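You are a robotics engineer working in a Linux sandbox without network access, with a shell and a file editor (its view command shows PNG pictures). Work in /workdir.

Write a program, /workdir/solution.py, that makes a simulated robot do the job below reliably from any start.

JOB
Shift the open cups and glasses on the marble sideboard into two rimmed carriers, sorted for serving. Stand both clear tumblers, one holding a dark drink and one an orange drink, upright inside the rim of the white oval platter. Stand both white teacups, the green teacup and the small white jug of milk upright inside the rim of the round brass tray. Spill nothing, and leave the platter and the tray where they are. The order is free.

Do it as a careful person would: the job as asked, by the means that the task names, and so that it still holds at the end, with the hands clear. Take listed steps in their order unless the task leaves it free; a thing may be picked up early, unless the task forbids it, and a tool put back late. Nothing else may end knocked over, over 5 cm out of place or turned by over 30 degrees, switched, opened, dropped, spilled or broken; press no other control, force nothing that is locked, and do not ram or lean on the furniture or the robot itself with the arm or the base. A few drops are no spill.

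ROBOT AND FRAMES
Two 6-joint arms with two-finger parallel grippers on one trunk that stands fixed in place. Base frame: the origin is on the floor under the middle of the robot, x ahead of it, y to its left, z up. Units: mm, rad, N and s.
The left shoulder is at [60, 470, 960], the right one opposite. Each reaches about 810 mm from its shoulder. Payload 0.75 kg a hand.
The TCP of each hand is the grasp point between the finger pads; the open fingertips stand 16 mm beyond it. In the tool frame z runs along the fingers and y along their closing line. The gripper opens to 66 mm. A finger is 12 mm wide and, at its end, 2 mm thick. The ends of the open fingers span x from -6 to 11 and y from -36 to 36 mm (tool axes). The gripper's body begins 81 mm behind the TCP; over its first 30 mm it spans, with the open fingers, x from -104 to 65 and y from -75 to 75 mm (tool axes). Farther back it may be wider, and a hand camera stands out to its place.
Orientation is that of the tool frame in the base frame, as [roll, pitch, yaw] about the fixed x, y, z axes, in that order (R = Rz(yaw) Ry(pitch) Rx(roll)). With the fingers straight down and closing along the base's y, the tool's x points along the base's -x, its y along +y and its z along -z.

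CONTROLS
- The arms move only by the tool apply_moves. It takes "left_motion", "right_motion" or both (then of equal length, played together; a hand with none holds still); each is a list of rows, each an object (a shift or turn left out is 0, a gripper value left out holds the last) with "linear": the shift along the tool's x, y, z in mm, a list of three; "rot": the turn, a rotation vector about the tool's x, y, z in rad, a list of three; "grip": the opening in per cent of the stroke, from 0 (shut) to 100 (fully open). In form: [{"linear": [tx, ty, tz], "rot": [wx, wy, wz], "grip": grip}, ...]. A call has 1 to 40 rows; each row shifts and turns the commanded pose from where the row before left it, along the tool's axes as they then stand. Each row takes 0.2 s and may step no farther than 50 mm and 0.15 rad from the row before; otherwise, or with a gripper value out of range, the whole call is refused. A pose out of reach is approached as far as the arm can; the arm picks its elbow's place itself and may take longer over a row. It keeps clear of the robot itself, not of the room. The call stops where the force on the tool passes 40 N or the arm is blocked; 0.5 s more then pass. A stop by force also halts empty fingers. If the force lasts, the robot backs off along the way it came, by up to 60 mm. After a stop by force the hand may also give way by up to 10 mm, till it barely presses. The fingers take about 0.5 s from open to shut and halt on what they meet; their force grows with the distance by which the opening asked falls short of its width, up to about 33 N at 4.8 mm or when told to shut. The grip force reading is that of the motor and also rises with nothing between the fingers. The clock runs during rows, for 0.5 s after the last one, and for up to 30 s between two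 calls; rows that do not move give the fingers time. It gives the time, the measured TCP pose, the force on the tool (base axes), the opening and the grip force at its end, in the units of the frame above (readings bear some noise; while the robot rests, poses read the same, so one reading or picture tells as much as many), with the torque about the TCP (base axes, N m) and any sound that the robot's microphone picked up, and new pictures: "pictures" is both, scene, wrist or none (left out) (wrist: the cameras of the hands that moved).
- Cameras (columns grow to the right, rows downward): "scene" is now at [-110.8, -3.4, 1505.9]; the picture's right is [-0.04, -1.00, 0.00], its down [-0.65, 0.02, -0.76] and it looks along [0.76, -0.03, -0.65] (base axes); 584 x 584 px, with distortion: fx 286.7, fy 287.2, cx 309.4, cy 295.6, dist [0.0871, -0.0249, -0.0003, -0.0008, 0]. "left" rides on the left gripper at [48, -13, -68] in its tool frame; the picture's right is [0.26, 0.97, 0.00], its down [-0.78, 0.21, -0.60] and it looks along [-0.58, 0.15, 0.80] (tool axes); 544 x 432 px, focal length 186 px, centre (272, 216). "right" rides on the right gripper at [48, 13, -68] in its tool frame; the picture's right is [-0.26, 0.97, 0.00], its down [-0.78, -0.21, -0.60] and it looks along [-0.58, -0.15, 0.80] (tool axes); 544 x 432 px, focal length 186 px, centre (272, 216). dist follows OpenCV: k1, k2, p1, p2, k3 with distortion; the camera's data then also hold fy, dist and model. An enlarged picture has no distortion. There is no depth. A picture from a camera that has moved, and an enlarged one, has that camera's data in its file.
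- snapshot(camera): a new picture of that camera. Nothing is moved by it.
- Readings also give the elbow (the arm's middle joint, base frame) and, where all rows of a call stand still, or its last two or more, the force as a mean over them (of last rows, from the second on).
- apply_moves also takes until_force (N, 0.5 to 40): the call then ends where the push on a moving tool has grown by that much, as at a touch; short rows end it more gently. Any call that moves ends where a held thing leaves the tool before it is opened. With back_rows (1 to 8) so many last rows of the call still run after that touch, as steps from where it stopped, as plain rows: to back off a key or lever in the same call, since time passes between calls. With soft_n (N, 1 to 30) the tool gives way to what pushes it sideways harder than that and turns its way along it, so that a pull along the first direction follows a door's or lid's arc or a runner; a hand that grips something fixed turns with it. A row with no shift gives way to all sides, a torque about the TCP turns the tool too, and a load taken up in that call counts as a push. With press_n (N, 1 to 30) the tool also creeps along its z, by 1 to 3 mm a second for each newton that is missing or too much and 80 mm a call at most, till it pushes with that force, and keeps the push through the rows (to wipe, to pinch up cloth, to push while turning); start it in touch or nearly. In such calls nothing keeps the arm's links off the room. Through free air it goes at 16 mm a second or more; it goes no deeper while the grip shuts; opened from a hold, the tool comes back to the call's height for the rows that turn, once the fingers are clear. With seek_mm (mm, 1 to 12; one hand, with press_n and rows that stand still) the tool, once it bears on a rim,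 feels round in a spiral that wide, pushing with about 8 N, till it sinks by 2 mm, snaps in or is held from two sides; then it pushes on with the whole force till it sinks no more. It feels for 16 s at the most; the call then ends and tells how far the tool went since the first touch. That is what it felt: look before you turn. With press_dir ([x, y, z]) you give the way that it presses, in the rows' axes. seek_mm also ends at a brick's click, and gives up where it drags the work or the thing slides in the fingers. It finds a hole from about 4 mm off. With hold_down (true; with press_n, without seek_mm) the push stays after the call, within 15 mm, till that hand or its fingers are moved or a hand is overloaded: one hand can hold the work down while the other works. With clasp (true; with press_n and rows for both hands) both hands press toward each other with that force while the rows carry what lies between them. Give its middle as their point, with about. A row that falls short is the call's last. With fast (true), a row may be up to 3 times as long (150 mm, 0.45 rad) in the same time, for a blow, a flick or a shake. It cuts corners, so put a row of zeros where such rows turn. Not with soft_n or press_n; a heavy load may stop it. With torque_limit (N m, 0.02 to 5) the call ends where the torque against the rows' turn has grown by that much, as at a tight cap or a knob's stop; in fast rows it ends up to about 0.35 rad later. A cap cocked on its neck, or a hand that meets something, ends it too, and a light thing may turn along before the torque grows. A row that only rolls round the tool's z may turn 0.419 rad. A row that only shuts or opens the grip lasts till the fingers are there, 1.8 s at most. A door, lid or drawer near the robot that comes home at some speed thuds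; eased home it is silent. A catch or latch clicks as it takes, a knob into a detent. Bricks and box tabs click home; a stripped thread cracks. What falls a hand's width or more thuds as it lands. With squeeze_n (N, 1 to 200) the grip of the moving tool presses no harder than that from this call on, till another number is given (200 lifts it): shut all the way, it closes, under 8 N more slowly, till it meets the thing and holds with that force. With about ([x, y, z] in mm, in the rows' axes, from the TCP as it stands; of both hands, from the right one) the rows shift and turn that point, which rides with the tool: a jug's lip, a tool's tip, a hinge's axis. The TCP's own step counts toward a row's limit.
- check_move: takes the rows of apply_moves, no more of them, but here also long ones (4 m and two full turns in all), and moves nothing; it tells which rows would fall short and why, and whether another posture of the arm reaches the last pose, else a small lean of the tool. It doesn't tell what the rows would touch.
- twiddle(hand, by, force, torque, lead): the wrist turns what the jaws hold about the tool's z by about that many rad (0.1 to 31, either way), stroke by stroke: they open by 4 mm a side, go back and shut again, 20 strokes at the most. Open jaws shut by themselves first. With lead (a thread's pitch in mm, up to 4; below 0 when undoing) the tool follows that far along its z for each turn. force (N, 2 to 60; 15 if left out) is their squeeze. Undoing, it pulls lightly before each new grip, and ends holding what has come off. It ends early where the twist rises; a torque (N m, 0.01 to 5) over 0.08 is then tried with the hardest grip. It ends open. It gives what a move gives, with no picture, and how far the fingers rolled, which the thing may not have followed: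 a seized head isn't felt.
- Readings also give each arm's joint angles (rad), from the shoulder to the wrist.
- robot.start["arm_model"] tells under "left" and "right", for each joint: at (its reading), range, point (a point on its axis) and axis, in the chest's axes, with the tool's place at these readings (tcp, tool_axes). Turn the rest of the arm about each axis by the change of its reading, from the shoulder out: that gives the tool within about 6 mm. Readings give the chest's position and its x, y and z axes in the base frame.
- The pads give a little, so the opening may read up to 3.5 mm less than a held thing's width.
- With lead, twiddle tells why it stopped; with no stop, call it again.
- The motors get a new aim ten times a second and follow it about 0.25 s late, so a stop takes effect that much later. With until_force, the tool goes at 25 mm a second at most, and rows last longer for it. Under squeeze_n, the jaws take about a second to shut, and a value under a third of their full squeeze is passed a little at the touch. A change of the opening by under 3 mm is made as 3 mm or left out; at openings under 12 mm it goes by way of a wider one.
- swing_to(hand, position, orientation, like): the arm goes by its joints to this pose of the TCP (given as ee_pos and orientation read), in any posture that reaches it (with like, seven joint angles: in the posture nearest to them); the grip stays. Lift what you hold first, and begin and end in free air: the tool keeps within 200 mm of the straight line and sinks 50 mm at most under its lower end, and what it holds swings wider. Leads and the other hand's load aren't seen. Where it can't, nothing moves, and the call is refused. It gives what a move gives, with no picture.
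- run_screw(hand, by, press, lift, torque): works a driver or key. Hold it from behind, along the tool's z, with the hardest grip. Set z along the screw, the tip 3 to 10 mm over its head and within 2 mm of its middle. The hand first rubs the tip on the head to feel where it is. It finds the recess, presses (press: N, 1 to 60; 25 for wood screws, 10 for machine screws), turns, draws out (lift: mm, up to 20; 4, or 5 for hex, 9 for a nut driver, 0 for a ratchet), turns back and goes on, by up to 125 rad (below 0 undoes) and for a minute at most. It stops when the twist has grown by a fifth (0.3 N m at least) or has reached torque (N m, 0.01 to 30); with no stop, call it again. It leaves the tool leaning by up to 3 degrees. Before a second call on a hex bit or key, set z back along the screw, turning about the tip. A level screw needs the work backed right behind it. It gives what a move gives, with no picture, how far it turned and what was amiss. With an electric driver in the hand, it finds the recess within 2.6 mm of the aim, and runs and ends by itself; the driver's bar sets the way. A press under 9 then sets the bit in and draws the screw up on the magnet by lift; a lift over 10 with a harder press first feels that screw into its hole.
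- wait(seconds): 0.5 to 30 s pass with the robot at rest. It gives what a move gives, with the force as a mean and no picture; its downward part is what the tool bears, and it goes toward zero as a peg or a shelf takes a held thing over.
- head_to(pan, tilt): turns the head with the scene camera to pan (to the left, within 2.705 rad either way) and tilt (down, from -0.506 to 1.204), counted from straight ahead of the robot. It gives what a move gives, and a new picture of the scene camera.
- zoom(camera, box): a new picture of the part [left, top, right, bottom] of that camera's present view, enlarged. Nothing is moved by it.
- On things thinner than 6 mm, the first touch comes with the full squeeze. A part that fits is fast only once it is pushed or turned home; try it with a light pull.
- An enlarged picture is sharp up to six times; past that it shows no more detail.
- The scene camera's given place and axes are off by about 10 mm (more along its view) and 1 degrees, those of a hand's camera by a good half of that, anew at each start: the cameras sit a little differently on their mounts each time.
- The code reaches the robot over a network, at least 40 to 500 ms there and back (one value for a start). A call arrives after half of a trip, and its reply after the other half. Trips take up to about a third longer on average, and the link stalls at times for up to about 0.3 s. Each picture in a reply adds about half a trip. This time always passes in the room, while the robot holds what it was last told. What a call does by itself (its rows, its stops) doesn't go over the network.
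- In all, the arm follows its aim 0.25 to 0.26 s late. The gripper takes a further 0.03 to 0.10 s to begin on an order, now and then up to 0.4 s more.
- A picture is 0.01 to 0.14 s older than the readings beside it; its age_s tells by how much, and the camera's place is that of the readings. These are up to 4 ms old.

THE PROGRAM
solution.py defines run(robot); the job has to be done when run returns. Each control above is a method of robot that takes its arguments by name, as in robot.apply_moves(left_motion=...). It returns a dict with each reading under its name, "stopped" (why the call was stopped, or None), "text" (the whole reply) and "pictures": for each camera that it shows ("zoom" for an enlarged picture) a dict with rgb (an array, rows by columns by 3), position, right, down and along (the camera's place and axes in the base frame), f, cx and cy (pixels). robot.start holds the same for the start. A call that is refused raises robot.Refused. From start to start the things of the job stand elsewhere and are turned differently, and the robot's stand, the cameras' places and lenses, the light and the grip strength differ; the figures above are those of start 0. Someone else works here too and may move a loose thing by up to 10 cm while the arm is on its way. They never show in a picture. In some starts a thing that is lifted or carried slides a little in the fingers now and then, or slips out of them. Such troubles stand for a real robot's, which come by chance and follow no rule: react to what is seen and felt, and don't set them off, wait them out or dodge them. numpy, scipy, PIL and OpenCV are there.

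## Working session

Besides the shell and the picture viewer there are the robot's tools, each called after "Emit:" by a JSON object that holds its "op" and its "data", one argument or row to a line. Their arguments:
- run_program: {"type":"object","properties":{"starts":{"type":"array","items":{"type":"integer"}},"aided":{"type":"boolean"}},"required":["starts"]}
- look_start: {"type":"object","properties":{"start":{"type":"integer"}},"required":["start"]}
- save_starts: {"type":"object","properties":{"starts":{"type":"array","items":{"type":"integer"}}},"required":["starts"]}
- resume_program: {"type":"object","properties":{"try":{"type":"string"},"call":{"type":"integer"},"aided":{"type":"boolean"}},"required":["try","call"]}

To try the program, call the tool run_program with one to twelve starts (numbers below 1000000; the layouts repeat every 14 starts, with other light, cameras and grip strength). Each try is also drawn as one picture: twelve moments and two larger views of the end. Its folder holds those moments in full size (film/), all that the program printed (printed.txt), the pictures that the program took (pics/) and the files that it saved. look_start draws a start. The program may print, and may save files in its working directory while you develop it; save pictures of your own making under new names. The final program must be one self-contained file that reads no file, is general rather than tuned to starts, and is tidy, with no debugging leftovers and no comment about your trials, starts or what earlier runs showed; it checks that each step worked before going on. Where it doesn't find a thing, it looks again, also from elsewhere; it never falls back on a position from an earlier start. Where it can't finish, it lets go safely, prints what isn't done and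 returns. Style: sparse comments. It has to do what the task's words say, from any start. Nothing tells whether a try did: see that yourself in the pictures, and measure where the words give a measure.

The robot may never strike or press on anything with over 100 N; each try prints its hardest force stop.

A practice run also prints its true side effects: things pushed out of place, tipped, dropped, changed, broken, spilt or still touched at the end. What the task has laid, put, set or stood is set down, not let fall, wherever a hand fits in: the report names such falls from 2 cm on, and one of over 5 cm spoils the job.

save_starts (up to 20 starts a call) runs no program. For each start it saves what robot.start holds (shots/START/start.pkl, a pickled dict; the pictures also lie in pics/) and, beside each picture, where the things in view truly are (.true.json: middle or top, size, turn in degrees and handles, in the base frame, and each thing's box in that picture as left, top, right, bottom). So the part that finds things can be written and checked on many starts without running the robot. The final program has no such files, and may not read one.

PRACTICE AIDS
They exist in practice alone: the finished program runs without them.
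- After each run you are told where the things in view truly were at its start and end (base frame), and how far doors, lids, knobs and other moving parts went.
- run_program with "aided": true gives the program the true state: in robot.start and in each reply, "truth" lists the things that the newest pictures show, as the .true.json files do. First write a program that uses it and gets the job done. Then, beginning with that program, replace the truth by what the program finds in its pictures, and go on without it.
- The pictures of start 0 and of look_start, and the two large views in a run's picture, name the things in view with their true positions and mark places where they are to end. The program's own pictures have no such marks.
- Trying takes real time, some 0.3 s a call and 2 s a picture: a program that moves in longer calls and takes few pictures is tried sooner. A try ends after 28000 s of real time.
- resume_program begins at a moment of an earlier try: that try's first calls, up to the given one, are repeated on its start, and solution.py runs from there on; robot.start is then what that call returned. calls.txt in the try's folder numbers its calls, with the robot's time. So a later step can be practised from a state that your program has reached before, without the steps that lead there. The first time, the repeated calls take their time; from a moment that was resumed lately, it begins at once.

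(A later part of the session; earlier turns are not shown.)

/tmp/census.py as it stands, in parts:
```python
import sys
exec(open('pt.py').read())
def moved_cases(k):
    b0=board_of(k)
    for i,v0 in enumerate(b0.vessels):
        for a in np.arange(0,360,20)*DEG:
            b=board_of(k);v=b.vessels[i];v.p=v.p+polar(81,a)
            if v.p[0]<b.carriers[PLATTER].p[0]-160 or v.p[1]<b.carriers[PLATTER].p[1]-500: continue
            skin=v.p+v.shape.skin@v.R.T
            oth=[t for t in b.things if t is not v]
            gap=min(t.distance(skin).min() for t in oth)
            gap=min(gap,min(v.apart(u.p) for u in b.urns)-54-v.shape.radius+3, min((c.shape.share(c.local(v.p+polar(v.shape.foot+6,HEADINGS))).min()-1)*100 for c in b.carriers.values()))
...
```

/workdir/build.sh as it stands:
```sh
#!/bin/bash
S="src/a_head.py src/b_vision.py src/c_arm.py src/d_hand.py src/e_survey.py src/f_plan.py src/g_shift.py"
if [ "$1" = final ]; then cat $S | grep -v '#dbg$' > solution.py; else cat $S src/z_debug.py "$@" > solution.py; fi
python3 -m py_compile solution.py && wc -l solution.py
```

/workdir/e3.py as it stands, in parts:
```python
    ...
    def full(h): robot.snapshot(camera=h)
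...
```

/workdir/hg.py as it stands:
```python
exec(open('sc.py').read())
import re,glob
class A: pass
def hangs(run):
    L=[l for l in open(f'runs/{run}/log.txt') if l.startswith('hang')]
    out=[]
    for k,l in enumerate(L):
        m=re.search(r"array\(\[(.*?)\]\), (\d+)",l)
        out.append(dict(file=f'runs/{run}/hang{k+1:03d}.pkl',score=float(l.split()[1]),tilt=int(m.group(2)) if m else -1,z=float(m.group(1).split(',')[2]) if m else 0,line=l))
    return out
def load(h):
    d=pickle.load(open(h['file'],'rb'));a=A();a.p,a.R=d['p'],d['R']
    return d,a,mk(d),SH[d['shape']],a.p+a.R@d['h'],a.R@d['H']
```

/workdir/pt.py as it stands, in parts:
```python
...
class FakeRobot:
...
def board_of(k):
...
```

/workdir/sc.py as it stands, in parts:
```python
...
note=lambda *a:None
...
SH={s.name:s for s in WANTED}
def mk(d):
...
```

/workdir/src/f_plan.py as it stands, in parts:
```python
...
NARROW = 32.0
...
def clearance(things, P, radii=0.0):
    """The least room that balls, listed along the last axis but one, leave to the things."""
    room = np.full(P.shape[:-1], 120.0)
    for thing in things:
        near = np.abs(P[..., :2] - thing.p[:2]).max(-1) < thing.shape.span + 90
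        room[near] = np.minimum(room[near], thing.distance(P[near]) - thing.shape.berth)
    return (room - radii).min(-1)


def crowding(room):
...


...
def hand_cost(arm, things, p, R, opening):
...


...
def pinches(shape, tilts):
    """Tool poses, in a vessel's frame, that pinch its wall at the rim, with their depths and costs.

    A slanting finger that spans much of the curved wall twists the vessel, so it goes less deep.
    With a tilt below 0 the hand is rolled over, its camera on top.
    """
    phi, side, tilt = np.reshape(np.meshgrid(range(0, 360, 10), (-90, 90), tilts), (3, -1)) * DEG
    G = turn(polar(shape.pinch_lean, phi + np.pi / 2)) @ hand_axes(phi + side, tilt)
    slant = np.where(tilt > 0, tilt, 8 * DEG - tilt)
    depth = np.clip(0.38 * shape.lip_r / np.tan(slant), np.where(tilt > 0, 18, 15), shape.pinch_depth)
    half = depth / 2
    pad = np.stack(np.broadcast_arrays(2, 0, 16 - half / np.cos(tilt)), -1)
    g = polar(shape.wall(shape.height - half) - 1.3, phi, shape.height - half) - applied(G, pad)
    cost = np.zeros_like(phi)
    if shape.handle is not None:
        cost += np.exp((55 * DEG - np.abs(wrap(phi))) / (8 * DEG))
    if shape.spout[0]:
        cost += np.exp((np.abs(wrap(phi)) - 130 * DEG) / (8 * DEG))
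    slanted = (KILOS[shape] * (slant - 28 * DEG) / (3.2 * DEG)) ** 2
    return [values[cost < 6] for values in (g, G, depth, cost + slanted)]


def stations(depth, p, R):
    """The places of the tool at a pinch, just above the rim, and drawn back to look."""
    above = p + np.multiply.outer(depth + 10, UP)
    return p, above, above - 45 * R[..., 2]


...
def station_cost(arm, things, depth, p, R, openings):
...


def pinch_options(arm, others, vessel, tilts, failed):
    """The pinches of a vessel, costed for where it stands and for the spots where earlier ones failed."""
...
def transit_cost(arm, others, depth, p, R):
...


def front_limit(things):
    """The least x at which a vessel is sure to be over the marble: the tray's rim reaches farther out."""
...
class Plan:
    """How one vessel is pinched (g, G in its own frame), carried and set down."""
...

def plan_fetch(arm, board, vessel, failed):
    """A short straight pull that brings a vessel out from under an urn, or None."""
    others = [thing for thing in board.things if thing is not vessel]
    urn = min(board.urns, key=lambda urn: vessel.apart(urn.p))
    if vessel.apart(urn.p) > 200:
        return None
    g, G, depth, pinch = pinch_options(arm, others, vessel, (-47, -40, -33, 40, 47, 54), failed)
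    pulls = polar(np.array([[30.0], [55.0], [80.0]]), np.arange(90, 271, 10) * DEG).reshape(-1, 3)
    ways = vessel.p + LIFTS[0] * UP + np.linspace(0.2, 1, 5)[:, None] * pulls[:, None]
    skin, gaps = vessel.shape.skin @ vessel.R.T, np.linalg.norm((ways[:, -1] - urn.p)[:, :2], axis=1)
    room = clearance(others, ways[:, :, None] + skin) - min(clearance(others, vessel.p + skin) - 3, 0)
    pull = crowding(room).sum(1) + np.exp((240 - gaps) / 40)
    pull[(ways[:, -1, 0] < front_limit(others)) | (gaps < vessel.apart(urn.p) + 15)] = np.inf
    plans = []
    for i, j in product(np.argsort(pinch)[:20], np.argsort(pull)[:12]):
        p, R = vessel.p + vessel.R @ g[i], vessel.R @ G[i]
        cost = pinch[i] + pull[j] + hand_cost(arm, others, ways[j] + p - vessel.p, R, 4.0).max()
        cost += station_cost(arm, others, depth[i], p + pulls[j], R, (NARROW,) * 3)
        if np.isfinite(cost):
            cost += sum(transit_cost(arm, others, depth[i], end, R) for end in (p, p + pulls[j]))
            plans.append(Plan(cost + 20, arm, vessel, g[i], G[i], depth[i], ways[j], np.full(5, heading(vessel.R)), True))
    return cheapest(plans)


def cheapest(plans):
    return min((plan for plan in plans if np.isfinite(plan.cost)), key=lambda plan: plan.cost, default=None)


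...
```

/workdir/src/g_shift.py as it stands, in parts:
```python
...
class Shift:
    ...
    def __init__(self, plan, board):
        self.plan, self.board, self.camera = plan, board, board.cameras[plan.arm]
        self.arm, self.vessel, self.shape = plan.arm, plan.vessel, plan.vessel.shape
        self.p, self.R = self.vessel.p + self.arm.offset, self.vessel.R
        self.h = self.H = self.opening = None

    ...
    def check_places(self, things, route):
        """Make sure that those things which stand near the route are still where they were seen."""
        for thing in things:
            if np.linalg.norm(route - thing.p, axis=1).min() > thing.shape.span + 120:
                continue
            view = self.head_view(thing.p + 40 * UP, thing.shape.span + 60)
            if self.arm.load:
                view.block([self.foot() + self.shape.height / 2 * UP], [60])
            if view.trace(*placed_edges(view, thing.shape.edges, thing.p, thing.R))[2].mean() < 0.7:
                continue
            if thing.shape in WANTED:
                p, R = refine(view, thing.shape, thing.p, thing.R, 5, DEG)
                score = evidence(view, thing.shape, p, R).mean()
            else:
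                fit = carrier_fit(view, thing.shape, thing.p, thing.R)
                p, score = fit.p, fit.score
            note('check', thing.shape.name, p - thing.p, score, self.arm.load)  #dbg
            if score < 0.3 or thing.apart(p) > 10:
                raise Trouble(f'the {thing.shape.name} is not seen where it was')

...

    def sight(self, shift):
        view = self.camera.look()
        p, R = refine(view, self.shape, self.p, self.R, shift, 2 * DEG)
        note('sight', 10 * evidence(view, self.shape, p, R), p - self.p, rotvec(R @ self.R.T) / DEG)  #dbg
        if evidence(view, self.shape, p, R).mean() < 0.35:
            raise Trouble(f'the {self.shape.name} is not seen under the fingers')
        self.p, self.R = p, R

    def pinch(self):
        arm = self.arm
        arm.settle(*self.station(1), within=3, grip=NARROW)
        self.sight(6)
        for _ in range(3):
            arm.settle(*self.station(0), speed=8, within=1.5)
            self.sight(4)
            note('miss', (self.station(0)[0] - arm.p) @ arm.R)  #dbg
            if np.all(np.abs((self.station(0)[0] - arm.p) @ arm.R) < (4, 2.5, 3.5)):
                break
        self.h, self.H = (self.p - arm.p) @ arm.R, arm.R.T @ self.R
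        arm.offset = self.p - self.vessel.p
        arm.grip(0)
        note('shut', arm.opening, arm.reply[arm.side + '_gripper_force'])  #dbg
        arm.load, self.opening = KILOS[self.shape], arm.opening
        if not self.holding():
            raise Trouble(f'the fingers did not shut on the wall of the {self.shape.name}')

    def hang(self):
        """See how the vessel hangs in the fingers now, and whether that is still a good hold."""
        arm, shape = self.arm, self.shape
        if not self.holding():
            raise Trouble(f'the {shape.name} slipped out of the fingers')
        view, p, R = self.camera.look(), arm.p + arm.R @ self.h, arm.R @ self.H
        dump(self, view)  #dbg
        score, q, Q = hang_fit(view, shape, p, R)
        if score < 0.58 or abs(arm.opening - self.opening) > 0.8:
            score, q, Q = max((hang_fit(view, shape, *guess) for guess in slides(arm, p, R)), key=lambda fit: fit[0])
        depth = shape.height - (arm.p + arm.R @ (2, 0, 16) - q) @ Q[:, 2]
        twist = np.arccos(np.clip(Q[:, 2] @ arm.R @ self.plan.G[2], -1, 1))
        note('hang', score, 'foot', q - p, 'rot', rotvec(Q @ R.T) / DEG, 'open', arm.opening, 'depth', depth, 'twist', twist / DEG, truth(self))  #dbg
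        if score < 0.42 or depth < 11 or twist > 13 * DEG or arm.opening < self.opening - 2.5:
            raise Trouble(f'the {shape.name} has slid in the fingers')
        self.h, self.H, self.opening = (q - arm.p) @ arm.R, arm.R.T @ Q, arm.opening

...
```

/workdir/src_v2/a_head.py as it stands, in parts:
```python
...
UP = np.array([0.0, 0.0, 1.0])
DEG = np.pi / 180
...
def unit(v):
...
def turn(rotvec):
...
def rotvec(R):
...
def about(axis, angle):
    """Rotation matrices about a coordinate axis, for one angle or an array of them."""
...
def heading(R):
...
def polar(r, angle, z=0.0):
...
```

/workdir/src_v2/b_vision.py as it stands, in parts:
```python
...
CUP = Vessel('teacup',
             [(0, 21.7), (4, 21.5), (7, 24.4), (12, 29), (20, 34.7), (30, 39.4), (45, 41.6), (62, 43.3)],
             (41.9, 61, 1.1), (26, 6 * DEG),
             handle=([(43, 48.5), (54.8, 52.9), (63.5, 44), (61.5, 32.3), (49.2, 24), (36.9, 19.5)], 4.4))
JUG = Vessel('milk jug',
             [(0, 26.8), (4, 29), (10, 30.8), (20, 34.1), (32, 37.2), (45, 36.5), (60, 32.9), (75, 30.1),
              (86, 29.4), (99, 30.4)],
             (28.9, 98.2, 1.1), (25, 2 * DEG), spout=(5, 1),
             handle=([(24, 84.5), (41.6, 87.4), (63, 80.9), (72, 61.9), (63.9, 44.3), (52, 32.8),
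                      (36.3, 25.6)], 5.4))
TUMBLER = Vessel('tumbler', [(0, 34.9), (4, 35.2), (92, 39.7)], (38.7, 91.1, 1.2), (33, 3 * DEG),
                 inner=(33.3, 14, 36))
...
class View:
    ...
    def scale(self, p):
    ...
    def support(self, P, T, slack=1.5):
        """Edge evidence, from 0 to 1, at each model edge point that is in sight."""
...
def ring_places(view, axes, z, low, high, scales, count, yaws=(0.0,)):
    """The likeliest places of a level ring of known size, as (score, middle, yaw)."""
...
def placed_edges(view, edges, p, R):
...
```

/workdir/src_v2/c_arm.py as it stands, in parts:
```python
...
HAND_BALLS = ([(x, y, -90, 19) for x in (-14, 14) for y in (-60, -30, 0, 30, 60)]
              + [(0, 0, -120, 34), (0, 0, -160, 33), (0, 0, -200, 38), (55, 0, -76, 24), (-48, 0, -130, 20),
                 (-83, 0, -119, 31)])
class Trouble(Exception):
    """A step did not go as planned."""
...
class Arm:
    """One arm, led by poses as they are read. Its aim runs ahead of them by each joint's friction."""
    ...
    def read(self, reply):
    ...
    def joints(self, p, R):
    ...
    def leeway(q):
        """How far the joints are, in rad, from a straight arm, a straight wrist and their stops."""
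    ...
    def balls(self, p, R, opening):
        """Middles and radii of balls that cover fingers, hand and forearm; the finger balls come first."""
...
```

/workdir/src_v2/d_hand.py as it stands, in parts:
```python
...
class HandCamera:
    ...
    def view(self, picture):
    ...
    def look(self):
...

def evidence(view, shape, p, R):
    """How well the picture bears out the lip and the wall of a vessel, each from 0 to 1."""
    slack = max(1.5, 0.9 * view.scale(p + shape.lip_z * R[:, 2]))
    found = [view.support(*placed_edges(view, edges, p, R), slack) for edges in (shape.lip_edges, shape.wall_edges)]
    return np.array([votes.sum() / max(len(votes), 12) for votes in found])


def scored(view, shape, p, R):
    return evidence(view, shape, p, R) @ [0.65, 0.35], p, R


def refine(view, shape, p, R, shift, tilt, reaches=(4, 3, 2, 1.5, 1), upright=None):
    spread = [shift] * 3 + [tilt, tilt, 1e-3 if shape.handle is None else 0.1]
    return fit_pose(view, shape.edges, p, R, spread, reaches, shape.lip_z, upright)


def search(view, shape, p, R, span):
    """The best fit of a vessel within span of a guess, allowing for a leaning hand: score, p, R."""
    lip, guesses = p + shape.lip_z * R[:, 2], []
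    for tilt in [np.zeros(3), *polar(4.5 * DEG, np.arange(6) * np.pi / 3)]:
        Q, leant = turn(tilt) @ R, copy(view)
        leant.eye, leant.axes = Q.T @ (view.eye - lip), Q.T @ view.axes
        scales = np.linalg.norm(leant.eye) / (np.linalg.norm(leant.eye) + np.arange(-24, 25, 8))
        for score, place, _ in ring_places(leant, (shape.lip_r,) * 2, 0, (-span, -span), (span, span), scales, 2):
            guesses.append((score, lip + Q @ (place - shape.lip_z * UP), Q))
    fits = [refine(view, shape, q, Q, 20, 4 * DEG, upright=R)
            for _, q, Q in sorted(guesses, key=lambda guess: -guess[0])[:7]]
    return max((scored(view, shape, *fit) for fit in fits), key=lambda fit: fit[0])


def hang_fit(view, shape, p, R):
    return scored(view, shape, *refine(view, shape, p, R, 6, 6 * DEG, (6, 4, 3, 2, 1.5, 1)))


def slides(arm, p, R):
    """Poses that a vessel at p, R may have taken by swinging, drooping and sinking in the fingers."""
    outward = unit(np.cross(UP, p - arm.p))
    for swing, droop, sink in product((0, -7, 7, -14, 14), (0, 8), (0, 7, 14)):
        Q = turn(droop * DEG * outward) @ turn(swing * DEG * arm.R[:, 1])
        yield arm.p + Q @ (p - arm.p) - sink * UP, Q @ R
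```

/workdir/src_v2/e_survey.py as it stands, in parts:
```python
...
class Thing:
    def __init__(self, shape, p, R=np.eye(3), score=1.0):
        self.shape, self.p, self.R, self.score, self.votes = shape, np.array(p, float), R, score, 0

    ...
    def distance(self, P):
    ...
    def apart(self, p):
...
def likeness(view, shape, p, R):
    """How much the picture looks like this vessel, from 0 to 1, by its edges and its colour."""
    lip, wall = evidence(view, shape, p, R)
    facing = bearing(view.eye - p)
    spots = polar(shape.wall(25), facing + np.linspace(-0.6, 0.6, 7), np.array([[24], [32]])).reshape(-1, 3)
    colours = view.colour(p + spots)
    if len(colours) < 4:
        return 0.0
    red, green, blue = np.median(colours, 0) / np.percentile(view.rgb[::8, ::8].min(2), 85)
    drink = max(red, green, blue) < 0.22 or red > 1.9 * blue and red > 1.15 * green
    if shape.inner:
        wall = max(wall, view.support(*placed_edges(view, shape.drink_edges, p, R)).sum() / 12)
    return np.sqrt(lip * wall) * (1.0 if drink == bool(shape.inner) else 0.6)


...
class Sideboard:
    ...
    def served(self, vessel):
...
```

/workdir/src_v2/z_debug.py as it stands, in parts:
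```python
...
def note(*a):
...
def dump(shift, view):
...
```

```bash
cd /workdir && cat > /tmp/t.py <<'E'
exec(open('hv.py').read())
D=pickle.load(open('/tmp/hov.pkl','rb'))
W=(6,4,3,2,1.5,1)
def guesses(view,shape,p,R,span):
    lip, G = p + shape.lip_z * R[:, 2], []
    for tilt in [np.zeros(3), *polar(4.5 * DEG, np.arange(6) * np.pi / 3)]:
        Q, leant = turn(tilt) @ R, copy(view)
        leant.eye, leant.axes = Q.T @ (view.eye - lip), Q.T @ view.axes
        scales = np.linalg.norm(leant.eye) / (np.linalg.norm(leant.eye) + np.arange(-24, 25, 8))
        for score, place, _ in ring_places(leant, (shape.lip_r,) * 2, 0, (-span, -span), (span, span), scales, 2):
            G.append((score, lip + Q @ (place - shape.lip_z * UP), Q))
    return sorted(G,key=lambda g:-g[0])
ims=[]
for h in D:
    if h['score']>0.695: continue
    v,sh,R0=mk(h['view']),SH[h['shape']],about(2,h['yaw'])
    G=guesses(v,sh,h['exp'],R0,42);o=[]
    a=[scored(v,sh,*refine(v,sh,q,Q,20,4*DEG,upright=R0)) for _,q,Q in G]
    b=[scored(v,sh,*refine(v,sh,q,Q,20,4*DEG,(8,6,4,3,2,1.5,1),upright=R0)) for _,q,Q in G]
    best=max(a[:7],key=lambda f:f[0]);ray=unit(best[1]+sh.lip_z*UP-v.eye)
    c=[scored(v,sh,*refine(v,sh,best[1]+d*ray,best[2],20,4*DEG,W,upright=R0)) for d in(-24,-12,0,12,24)]
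    t0=time.time()
    d=[scored(v,sh,*refine(v,sh,h['exp']+np.array(s),R0,20,4*DEG,(10,8,6,4,3,2,1.5,1))) for s in product((-12,0,12),repeat=3)]
    B=max(a+b+c+d,key=lambda f:f[0])
    print(h['run'],h['shape'],h['tilt'],'log %.2f | 7: %.2f 14: %.2f wide7: %.2f wide14: %.2f ray: %.2f grid: %.2f'%(h['score'],best[0],*[max(f[0] for f in x) for x in(a,b[:7],b,c,d)]),B[1]-h['exp'],rotvec(B[2]@R0.T)/DEG,'%.1f'%(time.time()-t0))
E
python3 - < /tmp/t.py
```

```text
014_start40 milk jug 26.07 log 0.60 | 7: 0.60 14: 0.60 wide7: 0.60 wide14: 0.60 ray: 0.59 grid: 0.60 [ 3.9 -7.7 -4.5] [-2.3 -1.7  2.3] 2.3
014_start44 teacup 47.29 log 0.69 | 7: 0.69 14: 0.69 wide7: 0.70 wide14: 0.70 ray: 0.67 grid: 0.70 [6.5 0.1 3.7] [-1.9 -3.4  0.3] 2.2
014_start45 milk jug 26.07 log 0.69 | 7: 0.67 14: 0.67 wide7: 0.68 wide14: 0.68 ray: 0.68 grid: 0.69 [-1.6  6.2  9.1] [-1.8 -2.2 -0.7] 2.2
014_start47 teacup 47.29 log 0.28 | 7: 0.28 14: 0.28 wide7: 0.28 wide14: 0.28 ray: 0.26 grid: 0.30 [ 4.5 -8.2  3.5] [ 0.3  0.7 -0.8] 2.4
014_start47 milk jug 26.07 log 0.69 | 7: 0.68 14: 0.69 wide7: 0.69 wide14: 0.69 ray: 0.69 grid: 0.69 [13.2 10.6  1.8] [0.8 0.7 1.4] 2.5
014_start49 teacup 47.29 log 0.68 | 7: 0.68 14: 0.68 wide7: 0.71 wide14: 0.71 ray: 0.68 grid: 0.70 [ 9.4 -1.4 11.1] [ 4.1  0.1 -0. ] 2.2
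014_start49 milk jug 33.05 log 0.58 | 7: 0.58 14: 0.58 wide7: 0.59 wide14: 0.59 ray: 0.58 grid: 0.60 [-14.8  11.9  -4.1] [4.1 2.5 0.3] 2.5
014_start51 milk jug 26.07 log 0.69 | 7: 0.69 14: 0.69 wide7: 0.69 wide14: 0.69 ray: 0.69 grid: 0.70 [ -7.3 -10.6  -3.4] [-1.3  1.3  1.4] 2.6
015_start10 milk jug -47.03 log 0.51 | 7: 0.51 14: 0.51 wide7: 0.51 wide14: 0.51 ray: 0.71 grid: 0.72 [11.8  1.2  4.8] [-2.3  0.3  2.5] 2.5
015_start10 milk jug -47.03 log 0.69 | 7: 0.69 14: 0.69 wide7: 0.69 wide14: 0.70 ray: 0.71 grid: 0.68 [-0.1  3.5 23.9] [-1.4 -0.2  3. ] 1.6
015_start10 teacup 40.37 log 0.41 | 7: 0.42 14: 0.42 wide7: 0.90 wide14: 0.90 ray: 0.90 grid: 0.19 [24.6 50.1 -3.7] [-3.   1.1 -0. ] 2.5
015_start10 teacup 40.37 log 0.52 | 7: 0.58 14: 0.62 wide7: 0.74 wide14: 0.74 ray: 0.74 grid: 0.74 [15.2 11.1 17.4] [ 5.1 -0.4 -3.4] 2.4
015_start4 teacup 40.37 log 0.27 | 7: 0.26 14: 0.27 wide7: 0.28 wide14: 0.28 ray: 0.26 grid: 0.23 [-31.   21.5 -19.7] [-0.7 -0.7  0. ] 2.1
015_start7 milk jug -47.03 log 0.46 | 7: 0.47 14: 0.77 wide7: 0.46 wide14: 0.76 ray: 0.45 grid: 0.77 [ 0.6 -1.4 -4. ] [4.2 2.6 1.7] 2.3
015_start7 milk jug -47.03 log 0.45 | 7: 0.46 14: 0.76 wide7: 0.44 wide14: 0.77 ray: 0.45 grid: 0.77 [-0.1 -0.4 -4.5] [3.9 2.5 0.9] 2.5
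015_start7 tumbler 26.16 log 0.69 | 7: 0.76 14: 0.76 wide7: 0.71 wide14: 0.71 ray: 0.77 grid: 0.76 [9.9 6.9 5.8] [ 2.9 -2.6  0. ] 2.8
015_start7 tumbler -40.09 log 0.69 | 7: 0.69 14: 0.69 wide7: 0.69 wide14: 0.69 ray: 0.69 grid: 0.70 [ 5.9 -1.6 -6.8] [-1.1 -5.4 -0. ] 2.3
```

```bash
cd /workdir && python3 - <<'E'
f=open('src/d_hand.py').read()
old=f[f.index("        for score, place, _ in ring_places(leant"):f.index("def hang_fit")]
new='''        for _, place, _ in ring_places(leant, (shape.lip_r,) * 2, 0, (-span, -span), (span, span), scales, 2):
            guesses.append((lip + Q @ (place - shape.lip_z * UP), Q))
    _, p, Q = best_fit(view, shape, guesses, 20, 4 * DEG, R)
    ray = unit(p + shape.lip_z * UP - view.eye)
    return best_fit(view, shape, [(p + far * ray, Q) for far in (0, -12, 12, -24, 24)], 20, 4 * DEG, R)


'''
f=f.replace(old,new)
f=f.replace('''def search(view''','''def best_fit(view, shape, guesses, shift, tilt, upright=None):
    """The best of the fits that start from the guessed poses: score, p, R."""
    fits = (refine(view, shape, p, R, shift, tilt, (6, 4, 3, 2, 1.5, 1), upright) for p, R in guesses)
    return max((scored(view, shape, *fit) for fit in fits), key=lambda fit: fit[0])


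def search(view''')
open('src/d_hand.py','w').write(f)
E
cat > /tmp/t.py <<'E'
exec(open('hv.py').read())
D=pickle.load(open('/tmp/hov.pkl','rb'))
import sys
for n,h in enumerate(D):
    if not h['sights']: continue
    v,sh,R0=mk(h['view']),SH[h['shape']],about(2,h['yaw'])
    sc,p,R=search(v,sh,h['exp'],R0,42);h['new']=sc,p,R;o=[]
    for k,s in enumerate(h['sights'][:2]):
        v=mk(s['view']);sp=6 if k==0 else 4
        a=scored(v,sh,*refine(v,sh,p,R,sp,2*DEG))
        b=best_fit(v,sh,[(p,R)],sp,2*DEG)
        c=best_fit(v,sh,[(p+d,R) for d in np.r_[np.zeros((1,3)),5*np.eye(3),-5*np.eye(3)]],sp,2*DEG)
        s['r']=[(x[0],x[1]-p,evidence(v,sh,*x[1:])) for x in(a,b,c)]
        p,R=c[1:]
    if sc<h['score']-0.04 or any(s['r'][0][0]<0.5 or np.linalg.norm(s['r'][0][1]-s['r'][2][1])>2.5 for s in h['sights'][:2]):
        print(n,h['run'][4:],h['shape'][:3],int(h['tilt']),'%.2f>%.2f'%(h['score'],sc),' || '.join(' '.join('%.2f%s'%(r[0],r[1].round().astype(int).tolist()) for r in s['r']) for s in h['sights'][:2]))
pickle.dump(D,open('/tmp/hov.pkl','wb'))
E
python3 - < /tmp/t.py
```

```text
4 start32 tum 26 0.92>0.92 0.84[-2, 0, 0] 0.83[-2, 0, 0] 0.83[-2, 0, 0] || 0.75[-1, 0, -1] 0.75[-1, 0, -1] 0.84[-3, 2, 0]
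23 start44 tum 40 0.75>0.76 0.57[-2, 0, 0] 0.69[-3, -2, 0] 0.77[-7, 0, 0] || 0.75[1, 0, 0] 0.75[1, 0, 0] 0.75[1, 0, 0]
25 start44 tea 54 0.88>0.87 0.86[-1, 1, -2] 0.86[-1, 1, -2] 0.88[-2, 1, -1] || 0.49[0, 1, -1] 0.48[0, 1, -1] 0.50[1, 1, -1]
32 start45 tea 47 0.71>0.71 0.64[-1, 1, 2] 0.64[-1, 1, 2] 0.78[-2, 2, 2] || 0.69[-1, 1, -1] 0.69[-1, 1, -1] 0.76[-1, 4, 0]
35 start47 tum 33 0.76>0.76 0.57[4, 2, 0] 0.69[0, 3, -1] 0.79[-2, 3, 0] || 0.61[3, 5, 0] 0.66[3, 5, 0] 0.69[0, 5, 1]
36 start47 tum 33 0.74>0.75 0.53[0, 4, 0] 0.65[0, 4, -1] 0.78[-2, 4, 0] || 0.66[3, 3, 0] 0.66[3, 3, 0] 0.71[-1, 4, 1]
40 start47 tum 26 0.82>0.82 0.48[3, 2, -3] 0.51[4, 2, -2] 0.78[-2, 4, -1] || 0.51[4, 4, -1] 0.60[4, 3, -1] 0.73[-2, 5, 0]
42 start49 tea 26 0.79>0.79 0.52[2, -1, 1] 0.51[4, -2, 1] 0.84[3, -4, 2] || 0.63[1, -4, -1] 0.76[0, -4, -1] 0.76[0, -4, -1]
45 start49 tea 47 0.68>0.69 0.78[-1, -1, -2] 0.78[-1, -1, -2] 0.79[0, 0, -2] || 0.68[0, 0, 0] 0.68[-1, -1, 0] 0.83[-1, -4, 0]
56 start0 mil -47 0.78>0.77 0.74[1, 1, 3] 0.77[0, 2, 1] 0.78[-1, 2, 1] || 0.83[0, -1, 0] 0.85[0, -1, 0] 0.85[0, -1, 0]
57 start0 tum -40 0.87>0.85 0.56[0, -2, 0] 0.61[-1, -2, 2] 0.61[-1, -2, 2] || 0.48[0, 0, 0] 0.48[0, 0, 0] 0.50[2, -1, 1]
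60 start0 tea 40 0.87>0.87 0.60[0, -1, 3] 0.60[-1, -1, 3] 0.78[1, -3, 3] || 0.84[0, -3, 0] 0.84[0, -3, 0] 0.84[0, -3, 0]
62 start0 tum -40 0.93>0.93 0.69[-1, -1, 1] 0.68[1, -2, 1] 0.84[-1, -5, 3] || 0.82[0, -1, 0] 0.85[-4, -1, 1] 0.85[-4, -1, 1]
63 start0 tum -40 0.87>0.87 0.59[0, -1, -1] 0.59[0, -1, -1] 0.59[0, -1, -1] || 0.48[1, 0, -1] 0.55[1, -2, 0] 0.55[1, -2, 0]
64 start0 tum 26 0.86>0.86 0.57[1, -3, 0] 0.69[-1, -5, 2] 0.81[1, -4, 1] || 0.50[0, 1, 1] 0.71[-1, -3, 2] 0.72[-1, -5, 1]
65 start10 mil -47 0.51>0.55 0.44[2, 0, -2] 0.37[2, 0, -2] 0.42[3, 3, 1]
66 start10 mil -47 0.69>0.72 0.43[1, 2, -1] 0.43[1, 2, -1] 0.58[2, 1, -2] || 0.62[1, 1, -1] 0.62[1, 1, -1] 0.62[1, 1, -3]
67 start10 tum -40 0.91>0.91 0.37[1, -2, -1] 0.62[1, -2, 0] 0.81[-1, -2, -2] || 0.48[2, -2, 0] 0.42[1, -3, -1] 0.63[5, -1, -1]
68 start10 tum 33 0.79>0.85 0.54[0, -1, 3] 0.60[0, -1, 4] 0.81[2, -3, 4] || 0.44[0, -1, 0] 0.74[1, -3, 0] 0.75[1, -3, 0]
71 start10 tea 47 0.76>0.78 0.69[5, 1, 0] 0.78[4, -1, 1] 0.82[4, -2, 2] || 0.92[1, 0, 1] 0.93[1, 0, 1] 0.93[1, 0, 1]
72 start10 tea 47 0.82>0.82 0.39[3, -3, 2] 0.78[5, -2, 3] 0.78[5, -2, 3]
73 start10 tea 40 0.52>0.74 0.67[0, 1, -3] 0.82[-2, -2, -2] 0.82[-2, -2, -2]
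75 start10 tum -40 0.83>0.83 0.77[6, -1, 0] 0.81[7, -2, 1] 0.84[-4, -2, 4] || 0.84[1, -4, 0] 0.92[1, -4, 0] 0.92[1, -4, 0]
76 start10 tum 26 0.89>0.87 0.84[0, 0, 1] 0.86[1, 0, 2] 0.86[1, 0, 2] || 0.59[1, -2, 1] 0.68[0, -5, 1] 0.79[0, -4, 0]
77 start10 tum 26 0.85>0.87 0.66[2, -3, 2] 0.87[2, -1, 1] 0.87[2, -1, 1] || 0.56[1, -1, 1] 0.62[4, -2, 0] 0.77[2, -5, 0]
79 start4 tum -40 0.92>0.92 0.34[-1, 0, 2] 0.47[-2, 1, 3] 0.59[0, 1, 4]
80 start4 tum -40 0.90>0.91 0.57[0, 0, 2] 0.57[0, 0, 2] 0.57[0, 0, 2] || 0.40[0, 1, 1] 0.48[-2, 2, 1] 0.49[1, 3, -1]
83 start4 tum 40 0.83>0.84 0.69[4, 1, -1] 0.70[4, 1, -1] 0.80[-1, 2, 0] || 0.64[3, 1, 0] 0.65[3, 1, 0] 0.73[-2, 2, 0]
85 start4 tea 54 0.77>0.74 0.85[-1, -1, -1] 0.83[-1, 0, -1] 0.85[0, -1, -1] || 0.50[1, 0, 0] 0.50[1, 0, 0] 0.52[2, 5, 0]
86 start4 tum -40 0.93>0.93 0.57[-1, 0, 2] 0.57[-2, 0, 2] 0.57[-2, 0, 2] || 0.51[-2, 1, 0] 0.57[-5, 1, 2] 0.57[-5, 1, 2]
90 start7 mil -47 0.76>0.76 0.77[2, 1, 1] 0.78[2, 1, 1] 0.79[0, 1, -1] || 0.74[0, -1, -1] 0.72[0, -1, 0] 0.81[2, 0, 1]
92 start7 mil -47 0.82>0.83 0.77[2, 1, 3] 0.77[2, 1, 3] 0.79[1, 2, 1] || 0.78[0, -1, 1] 0.78[0, -1, 1] 0.83[1, -1, 2]
94 start7 tea 26 0.82>0.82 0.51[2, 1, 2] 0.51[2, 1, 2] 0.79[3, -3, 2] || 0.56[0, -1, -1] 0.79[0, -4, 0] 0.79[0, -4, 0]
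97 start7 tea 47 0.70>0.71 0.79[-2, -1, -2] 0.77[-2, -1, -2] 0.80[-2, -1, -2] || 0.66[1, 0, -1] 0.65[1, -1, -1] 0.81[0, -3, -1]
98 start7 tum -40 0.69>0.69 0.70[5, -1, 1] 0.69[5, 0, 1] 0.78[5, 0, 1] || 0.77[-1, -2, 0] 0.79[-1, -1, 3] 0.80[-2, -1, 3]
100 start7 mil -47 0.76>0.76 0.60[3, -3, -3] 0.73[3, -3, 1] 0.73[3, -3, 1] || 0.75[2, -2, 0] 0.75[2, -2, 0] 0.78[2, -2, -4]
```

```bash
cd /workdir && cat > /tmp/t.py <<'E'
exec(open('hg.py').read())
rows=[]
for r in sorted(glob.glob('runs/01[45]_*')):
    L=[l.split()[0] for l in open(r+'/log.txt') if l.startswith(('hang','shut'))]
    first=[b=='hang' and a=='shut' for a,b in zip(L[:-1],L[1:]) if b=='hang']
    for h,f in zip(hangs(r[5:]),first):
        d,a,v,sh,p,R=load(h)
        one=hang_fit(v,sh,p,R)
        many=best_fit(v,sh,[(p+s,R) for s in np.r_[np.zeros((1,3)),5*np.eye(3),-5*np.eye(3)]],6,6*DEG)
        fw=unit(a.R[:,2]*[1,1,0]);out=unit((a.p-p)*[1,1,0]);dl=many[1]+sh.lip_z*many[2][:,2]-p-sh.lip_z*R[:,2]
        rows.append((sh.name,round(np.degrees(np.arccos(-d['G'][2,2]))/7)*7-2,f,one[0],many[0],dl@fw,dl@out,dl[2],np.linalg.norm(many[1]-one[1]),h['tilt'],d['opening']))
pickle.dump(rows,open('/tmp/rows.pkl','wb'))
for key in sorted({r[:2] for r in rows}):
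    X=np.array([r[3:] for r in rows if r[:2]==key and r[2]]);Y=np.array([r[3:] for r in rows if r[:2]==key and not r[2]])
    print(key,len(X),'first: score %.2f>%.2f fw %.1f out %.1f z %.1f diff %.1f truetilt %.1f open %.1f'%tuple(np.median(X,0)),'| later: %.2f>%.2f fw %.1f out %.1f z %.1f diff %.1f tilt %.1f'%tuple(Y.mean(0)[:7]))
Z=np.array([r[3:] for r in rows]);print((Z[:,0]<.55).sum(),(Z[:,1]<.55).sum(),np.sort(Z[:,1])[:8]*100,np.sort(Z[:,5])[-12:])
E
python3 - < /tmp/t.py
```

```text
('milk jug', 26) 7 first: score 0.74>0.76 fw -0.0 out 1.0 z 1.1 diff 0.2 truetilt 2.0 open 5.2 | later: 0.72>0.75 fw -0.1 out 0.1 z -0.1 diff 0.4 tilt 1.5
('milk jug', 33) 2 first: score 0.68>0.70 fw -1.6 out 1.3 z -1.5 diff 1.0 truetilt 3.5 open 5.4 | later: 0.74>0.77 fw 0.5 out -0.1 z -0.4 diff 0.7 tilt 2.1
('milk jug', 40) 1 first: score 0.75>0.75 fw 2.1 out 2.5 z 0.8 diff 0.1 truetilt 0.0 open 5.0 | later: 0.74>0.76 fw -0.2 out -0.0 z 0.0 diff 0.1 tilt 0.5
('teacup', 26) 3 first: score 0.58>0.83 fw -1.2 out 0.5 z -0.9 diff 2.4 truetilt 3.0 open 2.7 | later: 0.80>0.81 fw -0.1 out -0.0 z -0.1 diff 0.1 tilt 2.1
('teacup', 33) 4 first: score 0.79>0.79 fw -0.9 out 0.1 z -0.0 diff 0.0 truetilt 3.0 open 4.2 | later: 0.85>0.86 fw 0.1 out -0.1 z -0.2 diff 0.1 tilt 1.2
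('teacup', 40) 11 first: score 0.76>0.77 fw -0.7 out 1.6 z 0.2 diff 0.2 truetilt 3.0 open 4.5 | later: 0.83>0.84 fw 0.0 out -0.1 z -0.2 diff 0.3 tilt 1.9
('teacup', 47) 14 first: score 0.76>0.86 fw -2.8 out 2.4 z -0.1 diff 2.3 truetilt 3.0 open 5.2 | later: 0.84>0.86 fw -0.8 out 0.3 z 0.2 diff 1.4 tilt 2.7
('teacup', 54) 6 first: score 0.69>0.73 fw -2.5 out 3.4 z -0.7 diff 1.3 truetilt 4.0 open 6.6 | later: 0.76>0.78 fw -0.1 out -0.6 z 0.0 diff 0.5 tilt 3.5
('tumbler', 26) 14 first: score 0.67>0.68 fw -0.7 out 2.5 z 1.0 diff 0.0 truetilt 2.5 open 5.5 | later: 0.68>0.70 fw 0.2 out -0.0 z -0.6 diff 1.4 tilt 2.0
('tumbler', 33) 10 first: score 0.64>0.68 fw 0.1 out 1.8 z 1.3 diff 0.0 truetilt 2.0 open 4.9 | later: 0.67>0.69 fw -0.1 out 0.2 z 0.2 diff 1.7 tilt 1.5
('tumbler', 40) 3 first: score 0.64>0.71 fw -1.5 out 1.9 z 0.3 diff 2.4 truetilt 2.0 open 6.5 | later: 0.68>0.72 fw -0.7 out -0.1 z -0.3 diff 2.1 tilt 1.8
18 5 [36.5 41.  45.1 45.4 47.  59.1 60.8 61. ] [5.6 5.9 5.9 6.1 6.4 6.7 7.5 8.5 8.7 8.9 9.3 9.8]
```

```bash
cd /workdir && python3 - <<'E'
f=open('src/f_plan.py').read()
f=f.replace("np.where(tilt > 0, 18, 15), shape.pinch_depth)","np.where(tilt > 0, 18, 0.37 * shape.lip_r), shape.pinch_depth)")
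f=f.replace('''    cost = np.zeros_like(phi)
''','''    g += polar(7.0 * (tilt < 0), phi + side + np.pi)
    cost = np.zeros_like(phi)
''')
open('src/f_plan.py','w').write(f)
E
cat > /tmp/t.py <<'E'
exec(open('/tmp/census.py').read())
arms=[Arm(FakeRobot(4),s) for s in('left','right')];arm=arms[0]
b=board_of(4);u=b.urns[0]
for sh,ds in((JUG,(112,123,135)),(CUP,(95,)),(TUMBLER,(125,))):
  for d in ds:
    for ang,yaw in((130,-165),(150,65),(160,-115)):
        v=Thing(sh,u.p+polar(d,ang*DEG),about(2,yaw*DEG));o=[]
        for t in(-33,-40,-47):
            g,G,depth,c=pinches(sh,(t,));p,R=v.p+g@v.R.T,v.R@G
            rooms=[]
            for q,op in zip(stations(depth,p,R),(32,32,66)):
                M,r=arm.balls(q,R,op);rooms.append(u.distance(M)-r)
            rooms=np.stack(rooms,1);m=np.where(arm.leeway(arm.joints(p,R))>0,rooms.min((1,2)),-99);k=m.argmax()
            o.append('%d: %.0f st%d ball%d'%(t,m[k],*np.unravel_index(rooms[k].argmin(),rooms[k].shape)))
        print(sh.name,d,ang,yaw,o)
print([(i+14,x) for i,x in enumerate(HAND_BALLS)][8:])
g,G,depth,c=pinches(JUG,(-47,));print(g[5],G[5][:,2]*10,depth[5])
E
python3 - < /tmp/t.py
```

```text
milk jug 112 130 -165 ['-33: -31 st2 ball27', '-40: -20 st2 ball27', '-47: -6 st2 ball27']
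milk jug 112 150 65 ['-33: -30 st2 ball27', '-40: -20 st2 ball27', '-47: -6 st2 ball27']
milk jug 112 160 -115 ['-33: -30 st2 ball27', '-40: -20 st2 ball27', '-47: -6 st2 ball27']
milk jug 123 130 -165 ['-33: -23 st2 ball27', '-40: -12 st2 ball27', '-47: 2 st2 ball27']
milk jug 123 150 65 ['-33: -23 st2 ball27', '-40: -12 st2 ball27', '-47: 2 st2 ball27']
milk jug 123 160 -115 ['-33: -23 st2 ball27', '-40: -12 st2 ball27', '-47: 1 st2 ball27']
milk jug 135 130 -165 ['-33: -14 st2 ball27', '-40: -2 st2 ball27', '-47: 12 st2 ball27']
milk jug 135 150 65 ['-33: -13 st2 ball27', '-40: -2 st2 ball27', '-47: 12 st2 ball27']
milk jug 135 160 -115 ['-33: -13 st2 ball27', '-40: -2 st2 ball27', '-47: 11 st2 ball27']
teacup 95 130 -165 ['-33: 2 st1 ball11', '-40: 8 st1 ball11', '-47: 13 st1 ball11']
teacup 95 150 65 ['-33: 2 st1 ball4', '-40: 8 st1 ball4', '-47: 13 st1 ball4']
teacup 95 160 -115 ['-33: -6 st1 ball19', '-40: 6 st0 ball27', '-47: 13 st1 ball27']
tumbler 125 130 -165 ['-33: -10 st2 ball27', '-40: 0 st2 ball27', '-47: 12 st2 ball27']
tumbler 125 150 65 ['-33: -10 st2 ball27', '-40: 0 st2 ball27', '-47: 12 st2 ball27']
tumbler 125 160 -115 ['-33: -10 st2 ball27', '-40: 0 st2 ball27', '-47: 12 st2 ball27']
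[(22, (14, 30, -90, 19)), (23, (14, 60, -90, 19)), (24, (0, 0, -120, 34)), (25, (0, 0, -160, 33)), (26, (0, 0, -200, 38)), (27, (55, 0, -76, 24)), (28, (-48, 0, -130, 20)), (29, (-83, 0, -119, 31))]
[-4.6 28.2 97.8] [-7.2 -1.5 -6.8] 10.693
```

```bash
cd /workdir && python3 - <<'E'
f=open('src/f_plan.py').read()
f=f.replace('''    above = p + np.multiply.outer(depth + 10, UP)
    return p, above, above - 45 * R[..., 2]
''','''    above, rolled_over = p + np.multiply.outer(depth + 10, UP), R[..., 2:, 0] > 0
    return p, above, above - R[..., 2] * np.where(rolled_over, (100, 100, 12), 45)
''')
old=f[f.index("def plan_fetch"):f.index("def cheapest")]
new='''def plan_fetch(arm, board, vessel, failed):
    """A short straight pull that brings a vessel out from under an urn, or None."""
    urn = copy(min(board.urns, key=lambda urn: vessel.apart(urn.p)))
    if vessel.apart(urn.p) > 200:
        return None
    others = [urn, *(thing for thing in board.things if thing is not vessel and thing.shape is not urn.shape)]
    urn.berth = 6.0
    g, G, depth, pinch = pinch_options(arm, others, vessel, (-47, -40, -33), failed)
    pulls = polar(np.array([[30.0], [55.0], [80.0]]), np.arange(90, 271, 10) * DEG).reshape(-1, 3)
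    ways = vessel.p + 12 * UP + np.linspace(0.2, 1, 5)[:, None] * pulls[:, None]
    skin, gaps = vessel.shape.skin @ vessel.R.T, np.linalg.norm((ways[:, -1] - urn.p)[:, :2], axis=1)
    room = clearance(others, ways[:, :, None] + skin) - min(clearance(others, vessel.p + skin) - 3, 0)
    pull = crowding(room).sum(1) + np.exp((240 - gaps) / 40)
    pull[(ways[:, -1, 0] < front_limit(others)) | (gaps < vessel.apart(urn.p) + 15)] = np.inf
    plans, headings = [], np.full(5, heading(vessel.R))
    for i, j in product(np.argsort(pinch)[:20], np.argsort(pull)[:12]):
        p, R = vessel.p + vessel.R @ g[i], vessel.R @ G[i]
        cost = 20 + 2 * pinch[i] + pull[j] + hand_cost(arm, others, ways[j] + p - vessel.p, R, 4.0).max()
        cost += station_cost(arm, others, depth[i], p + pulls[j], R, (NARROW,) * 3)
        if np.isfinite(cost):
            cost += sum(transit_cost(arm, others, depth[i], end, R) for end in (p, p + pulls[j]))
            plans.append(Plan(cost, arm, vessel, g[i], G[i], depth[i], ways[j], headings, fetch=True))
    return cheapest(plans)


'''
f=f.replace(old,new).replace("2 * pinch[i]","pinch[i]").replace("thing.distance(P[near]) - thing.shape.berth","thing.distance(P[near]) - thing.berth")
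open('src/f_plan.py','w').write(f)
f=open('src/e_survey.py').read()
f=f.replace("self.shape, self.p, self.R, self.score, self.votes = shape, np.array(p, float), R, score, 0","self.shape, self.p, self.R, self.score = shape, np.array(p, float), R, score\n        self.berth, self.votes = shape.berth, 0")
f=f.replace("    lip, wall = evidence(view, shape, p, R)\n","    lip, wall = map(borne_out, evidence(view, shape, p, R))\n")
open('src/e_survey.py','w').write(f)
f=open('src/d_hand.py').read()
old=f[f.index("def evidence"):f.index("def refine")]
new='''def evidence(view, shape, p, R):
    """The edge evidence along the lip and along the wall of a vessel."""
    slack = max(1.5, 0.9 * view.scale(p + shape.lip_z * R[:, 2]))
    return [view.support(*placed_edges(view, edges, p, R), slack) for edges in (shape.lip_edges, shape.wall_edges)]


def borne_out(votes):
    return votes.sum() / max(len(votes), 12)


def scored(view, shape, p, R):
    """A pose with its score from 0 to 1. Where the wall is out of sight, the lip counts alone."""
    lip, wall = evidence(view, shape, p, R)
    return (1 - 0.35 * min(len(wall) / 12, 1)) * borne_out(lip) + 0.35 * borne_out(wall), p, R


'''
f=f.replace(old,new)
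old=f[f.index("def hang_fit"):f.index("def slides")]
f=f.replace(old,'''def around(p, R):
    return [(p + shift, R) for shift in (0, *5 * np.eye(3), *-5 * np.eye(3))]


''')
open('src/d_hand.py','w').write(f)
g=open('src/g_shift.py').read()
g=g.replace("score = evidence(view, thing.shape, p, R).mean()","score = scored(view, thing.shape, p, R)[0]")
old=g[g.index("    def sight"):g.index("    def pinch")]
g=g.replace(old,'''    def sight(self, shift):
        self.score, p, R = best_fit(self.camera.look(), self.shape, around(self.p, self.R), shift, 2 * DEG)
        note('sight', self.score, p - self.p, rotvec(R @ self.R.T) / DEG)  #dbg
        if self.score < 0.42:
            raise Trouble(f'the {self.shape.name} is not seen under the fingers')
        self.p, self.R = p, R

''')
g=g.replace("self.h = self.H = self.opening = None","self.h = self.H = self.opening = self.score = None")
g=g.replace("score, q, Q = hang_fit(view, shape, p, R)","score, q, Q = best_fit(view, shape, around(p, R), 6, 6 * DEG)")
g=g.replace("score, q, Q = max((hang_fit(view, shape, *guess) for guess in slides(arm, p, R)), key=lambda fit: fit[0])","score, q, Q = best_fit(view, shape, [(q, Q), *slides(arm, p, R)], 6, 6 * DEG)")
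g=g.replace("if score < 0.42 or depth","if score < min(0.45, 0.65 * self.score) or depth")
open('src/g_shift.py','w').write(g)
E
grep -n "evidence" src/*.py; cat > /tmp/t.py <<'E'
exec(open('/tmp/census.py').read())
arms=[Arm(FakeRobot(4),s) for s in('left','right')]
for k in (4,12):
  b=board_of(k)
  for sh,u,ds in((JUG,0,(105,115,135)),(CUP,0,(90,106)),(TUMBLER,1,(92,110))):
    for d in ds:
        o=[]
        for ang,yaw in((130,-165),(150,65),(180,-115),(215,0)):
            v=Thing(sh,b.urns[u].p+polar(d,ang*DEG),about(2,yaw*DEG));b.vessels=[v]
            pl=plan_fetch(arms[u],b,v,[])
            if pl is None: o.append('NONE');continue
            p,R=v.p+v.R@pl.g,v.R@pl.G
            o.append('c%.0f t%.0f d%.0f rm%s'%(pl.cost,np.degrees(np.arccos(-pl.G[2,2])),b.urns[u].apart(pl.places[-1]),[int(14+clearance(b.urns,*arms[u].balls(s,R,op))) for s,op in zip(stations(pl.depth,p,R),(32,32,66))]))
        print(k,sh.name[:3],d,' | '.join(o))
E
python3 - < /tmp/t.py
```

```text
src/b_vision.py:221:        """Edge evidence, from 0 to 1, at each model edge point that is in sight."""
src/d_hand.py:72:def evidence(view, shape, p, R):
src/d_hand.py:73:    """The edge evidence along the lip and along the wall of a vessel."""
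src/d_hand.py:84:    lip, wall = evidence(view, shape, p, R)
src/e_survey.py:28:    lip, wall = map(borne_out, evidence(view, shape, p, R))
4 mil 105 c43 t47 d185 rm[13, 8, 29] | c46 t47 d184 rm[10, 8, 27] | c43 t47 d185 rm[13, 8, 29] | c44 t47 d185 rm[13, 8, 30]
4 mil 115 c37 t47 d195 rm[20, 9, 34] | c39 t47 d194 rm[20, 9, 34] | c37 t47 d195 rm[20, 9, 34] | c38 t47 d193 rm[23, 9, 38]
4 mil 135 c30 t40 d215 rm[29, 10, 35] | c32 t40 d214 rm[29, 10, 35] | c30 t40 d215 rm[30, 11, 31] | c31 t40 d210 rm[22, 12, 27]
4 tea 90 c35 t47 d170 rm[13, 8, 54] | c35 t47 d170 rm[13, 8, 54] | c36 t47 d170 rm[13, 7, 54] | c35 t47 d170 rm[13, 8, 54]
4 tea 106 c28 t40 d186 rm[22, 18, 52] | c28 t40 d186 rm[22, 18, 52] | c28 t40 d186 rm[18, 18, 52] | c28 t40 d184 rm[22, 18, 52]
4 tum 92 NONE | c49 t47 d166 rm[17, 14, 61] | c40 t40 d172 rm[11, 11, 46] | c43 t40 d172 rm[9, 9, 44]
4 tum 110 c59 t47 d157 rm[32, 30, 70] | c40 t47 d179 rm[20, 19, 69] | c30 t33 d190 rm[24, 24, 45] | c32 t40 d190 rm[22, 21, 57]
12 mil 105 c43 t47 d185 rm[13, 8, 29] | c45 t47 d185 rm[10, 8, 27] | c43 t47 d185 rm[13, 8, 29] | c43 t47 d185 rm[13, 8, 29]
12 mil 115 c37 t47 d195 rm[23, 9, 37] | c38 t47 d195 rm[17, 10, 31] | c37 t47 d195 rm[20, 9, 34] | c37 t47 d193 rm[23, 9, 37]
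12 mil 135 c30 t40 d215 rm[29, 10, 35] | c30 t40 d215 rm[30, 11, 31] | c30 t40 d215 rm[30, 11, 31] | c31 t40 d213 rm[28, 9, 36]
12 tea 90 c35 t47 d170 rm[13, 8, 54] | c35 t47 d170 rm[13, 8, 54] | c35 t47 d170 rm[13, 8, 54] | c35 t47 d170 rm[13, 8, 54]
12 tea 106 c28 t40 d186 rm[22, 18, 52] | c28 t40 d186 rm[22, 18, 52] | c28 t40 d186 rm[22, 18, 52] | c28 t40 d184 rm[22, 18, 52]
12 tum 92 c50 t40 d156 rm[12, 12, 46] | c42 t40 d166 rm[12, 12, 46] | c39 t40 d172 rm[12, 12, 46] | c40 t40 d172 rm[12, 12, 46]
12 tum 110 c41 t33 d157 rm[24, 24, 45] | c31 t33 d179 rm[24, 24, 45] | c28 t33 d190 rm[24, 24, 45] | c29 t33 d190 rm[24, 24, 45]
```

```bash
cd /workdir && cat > x3.py <<'E'

_next = next_plan
_todo = [[CUP, 0, 104, 183, 0], [JUG, 0, 135, None, 0], [TUMBLER, 1, 108, None, 0]]
def next_plan(arms, board, failed):
    for job in list(_todo):
        shape, u, d, ang, n = job
        urn = board.urns[u]
        v = min((v for v in board.vessels if v.shape is shape), key=lambda v: v.apart(urn.p))
        if v.apart(urn.p) < d + 15 or n > 1 or board.served(v):
            _todo.remove(job); continue
        arm = arms[u]
        others = [t for t in board.things if t is not v]
        T = urn.p + (polar(d, ang * DEG) if ang else d * unit(v.p - urn.p))
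        ghost = Thing(shape, T, v.R)
        urn.berth = 6
        g, G, depth, c = pinch_options(arm, others, ghost, (-47, -40, -33), [])
        c = c + pinch_options(arm, others, v, (-47, -40, -33), failed)[3]
        urn.berth = 14
        i = c.argmin()
        P = np.linspace(v.p, T, 8) + 12 * UP
        room = clearance([t for t in others if t is not urn], P[:, None] + shape.skin @ v.R.T).min()
        note('STAGE', shape.name, c[i], room)
        if np.isfinite(c[i]) and room > -4:
            job[4] += 1
            return Plan(0, arm, v, g[i], G[i], depth[i], P, np.full(8, heading(v.R)), True)
    return _next(arms, board, failed)
E
./build.sh x3.py
```

```text
1467 solution.py
```

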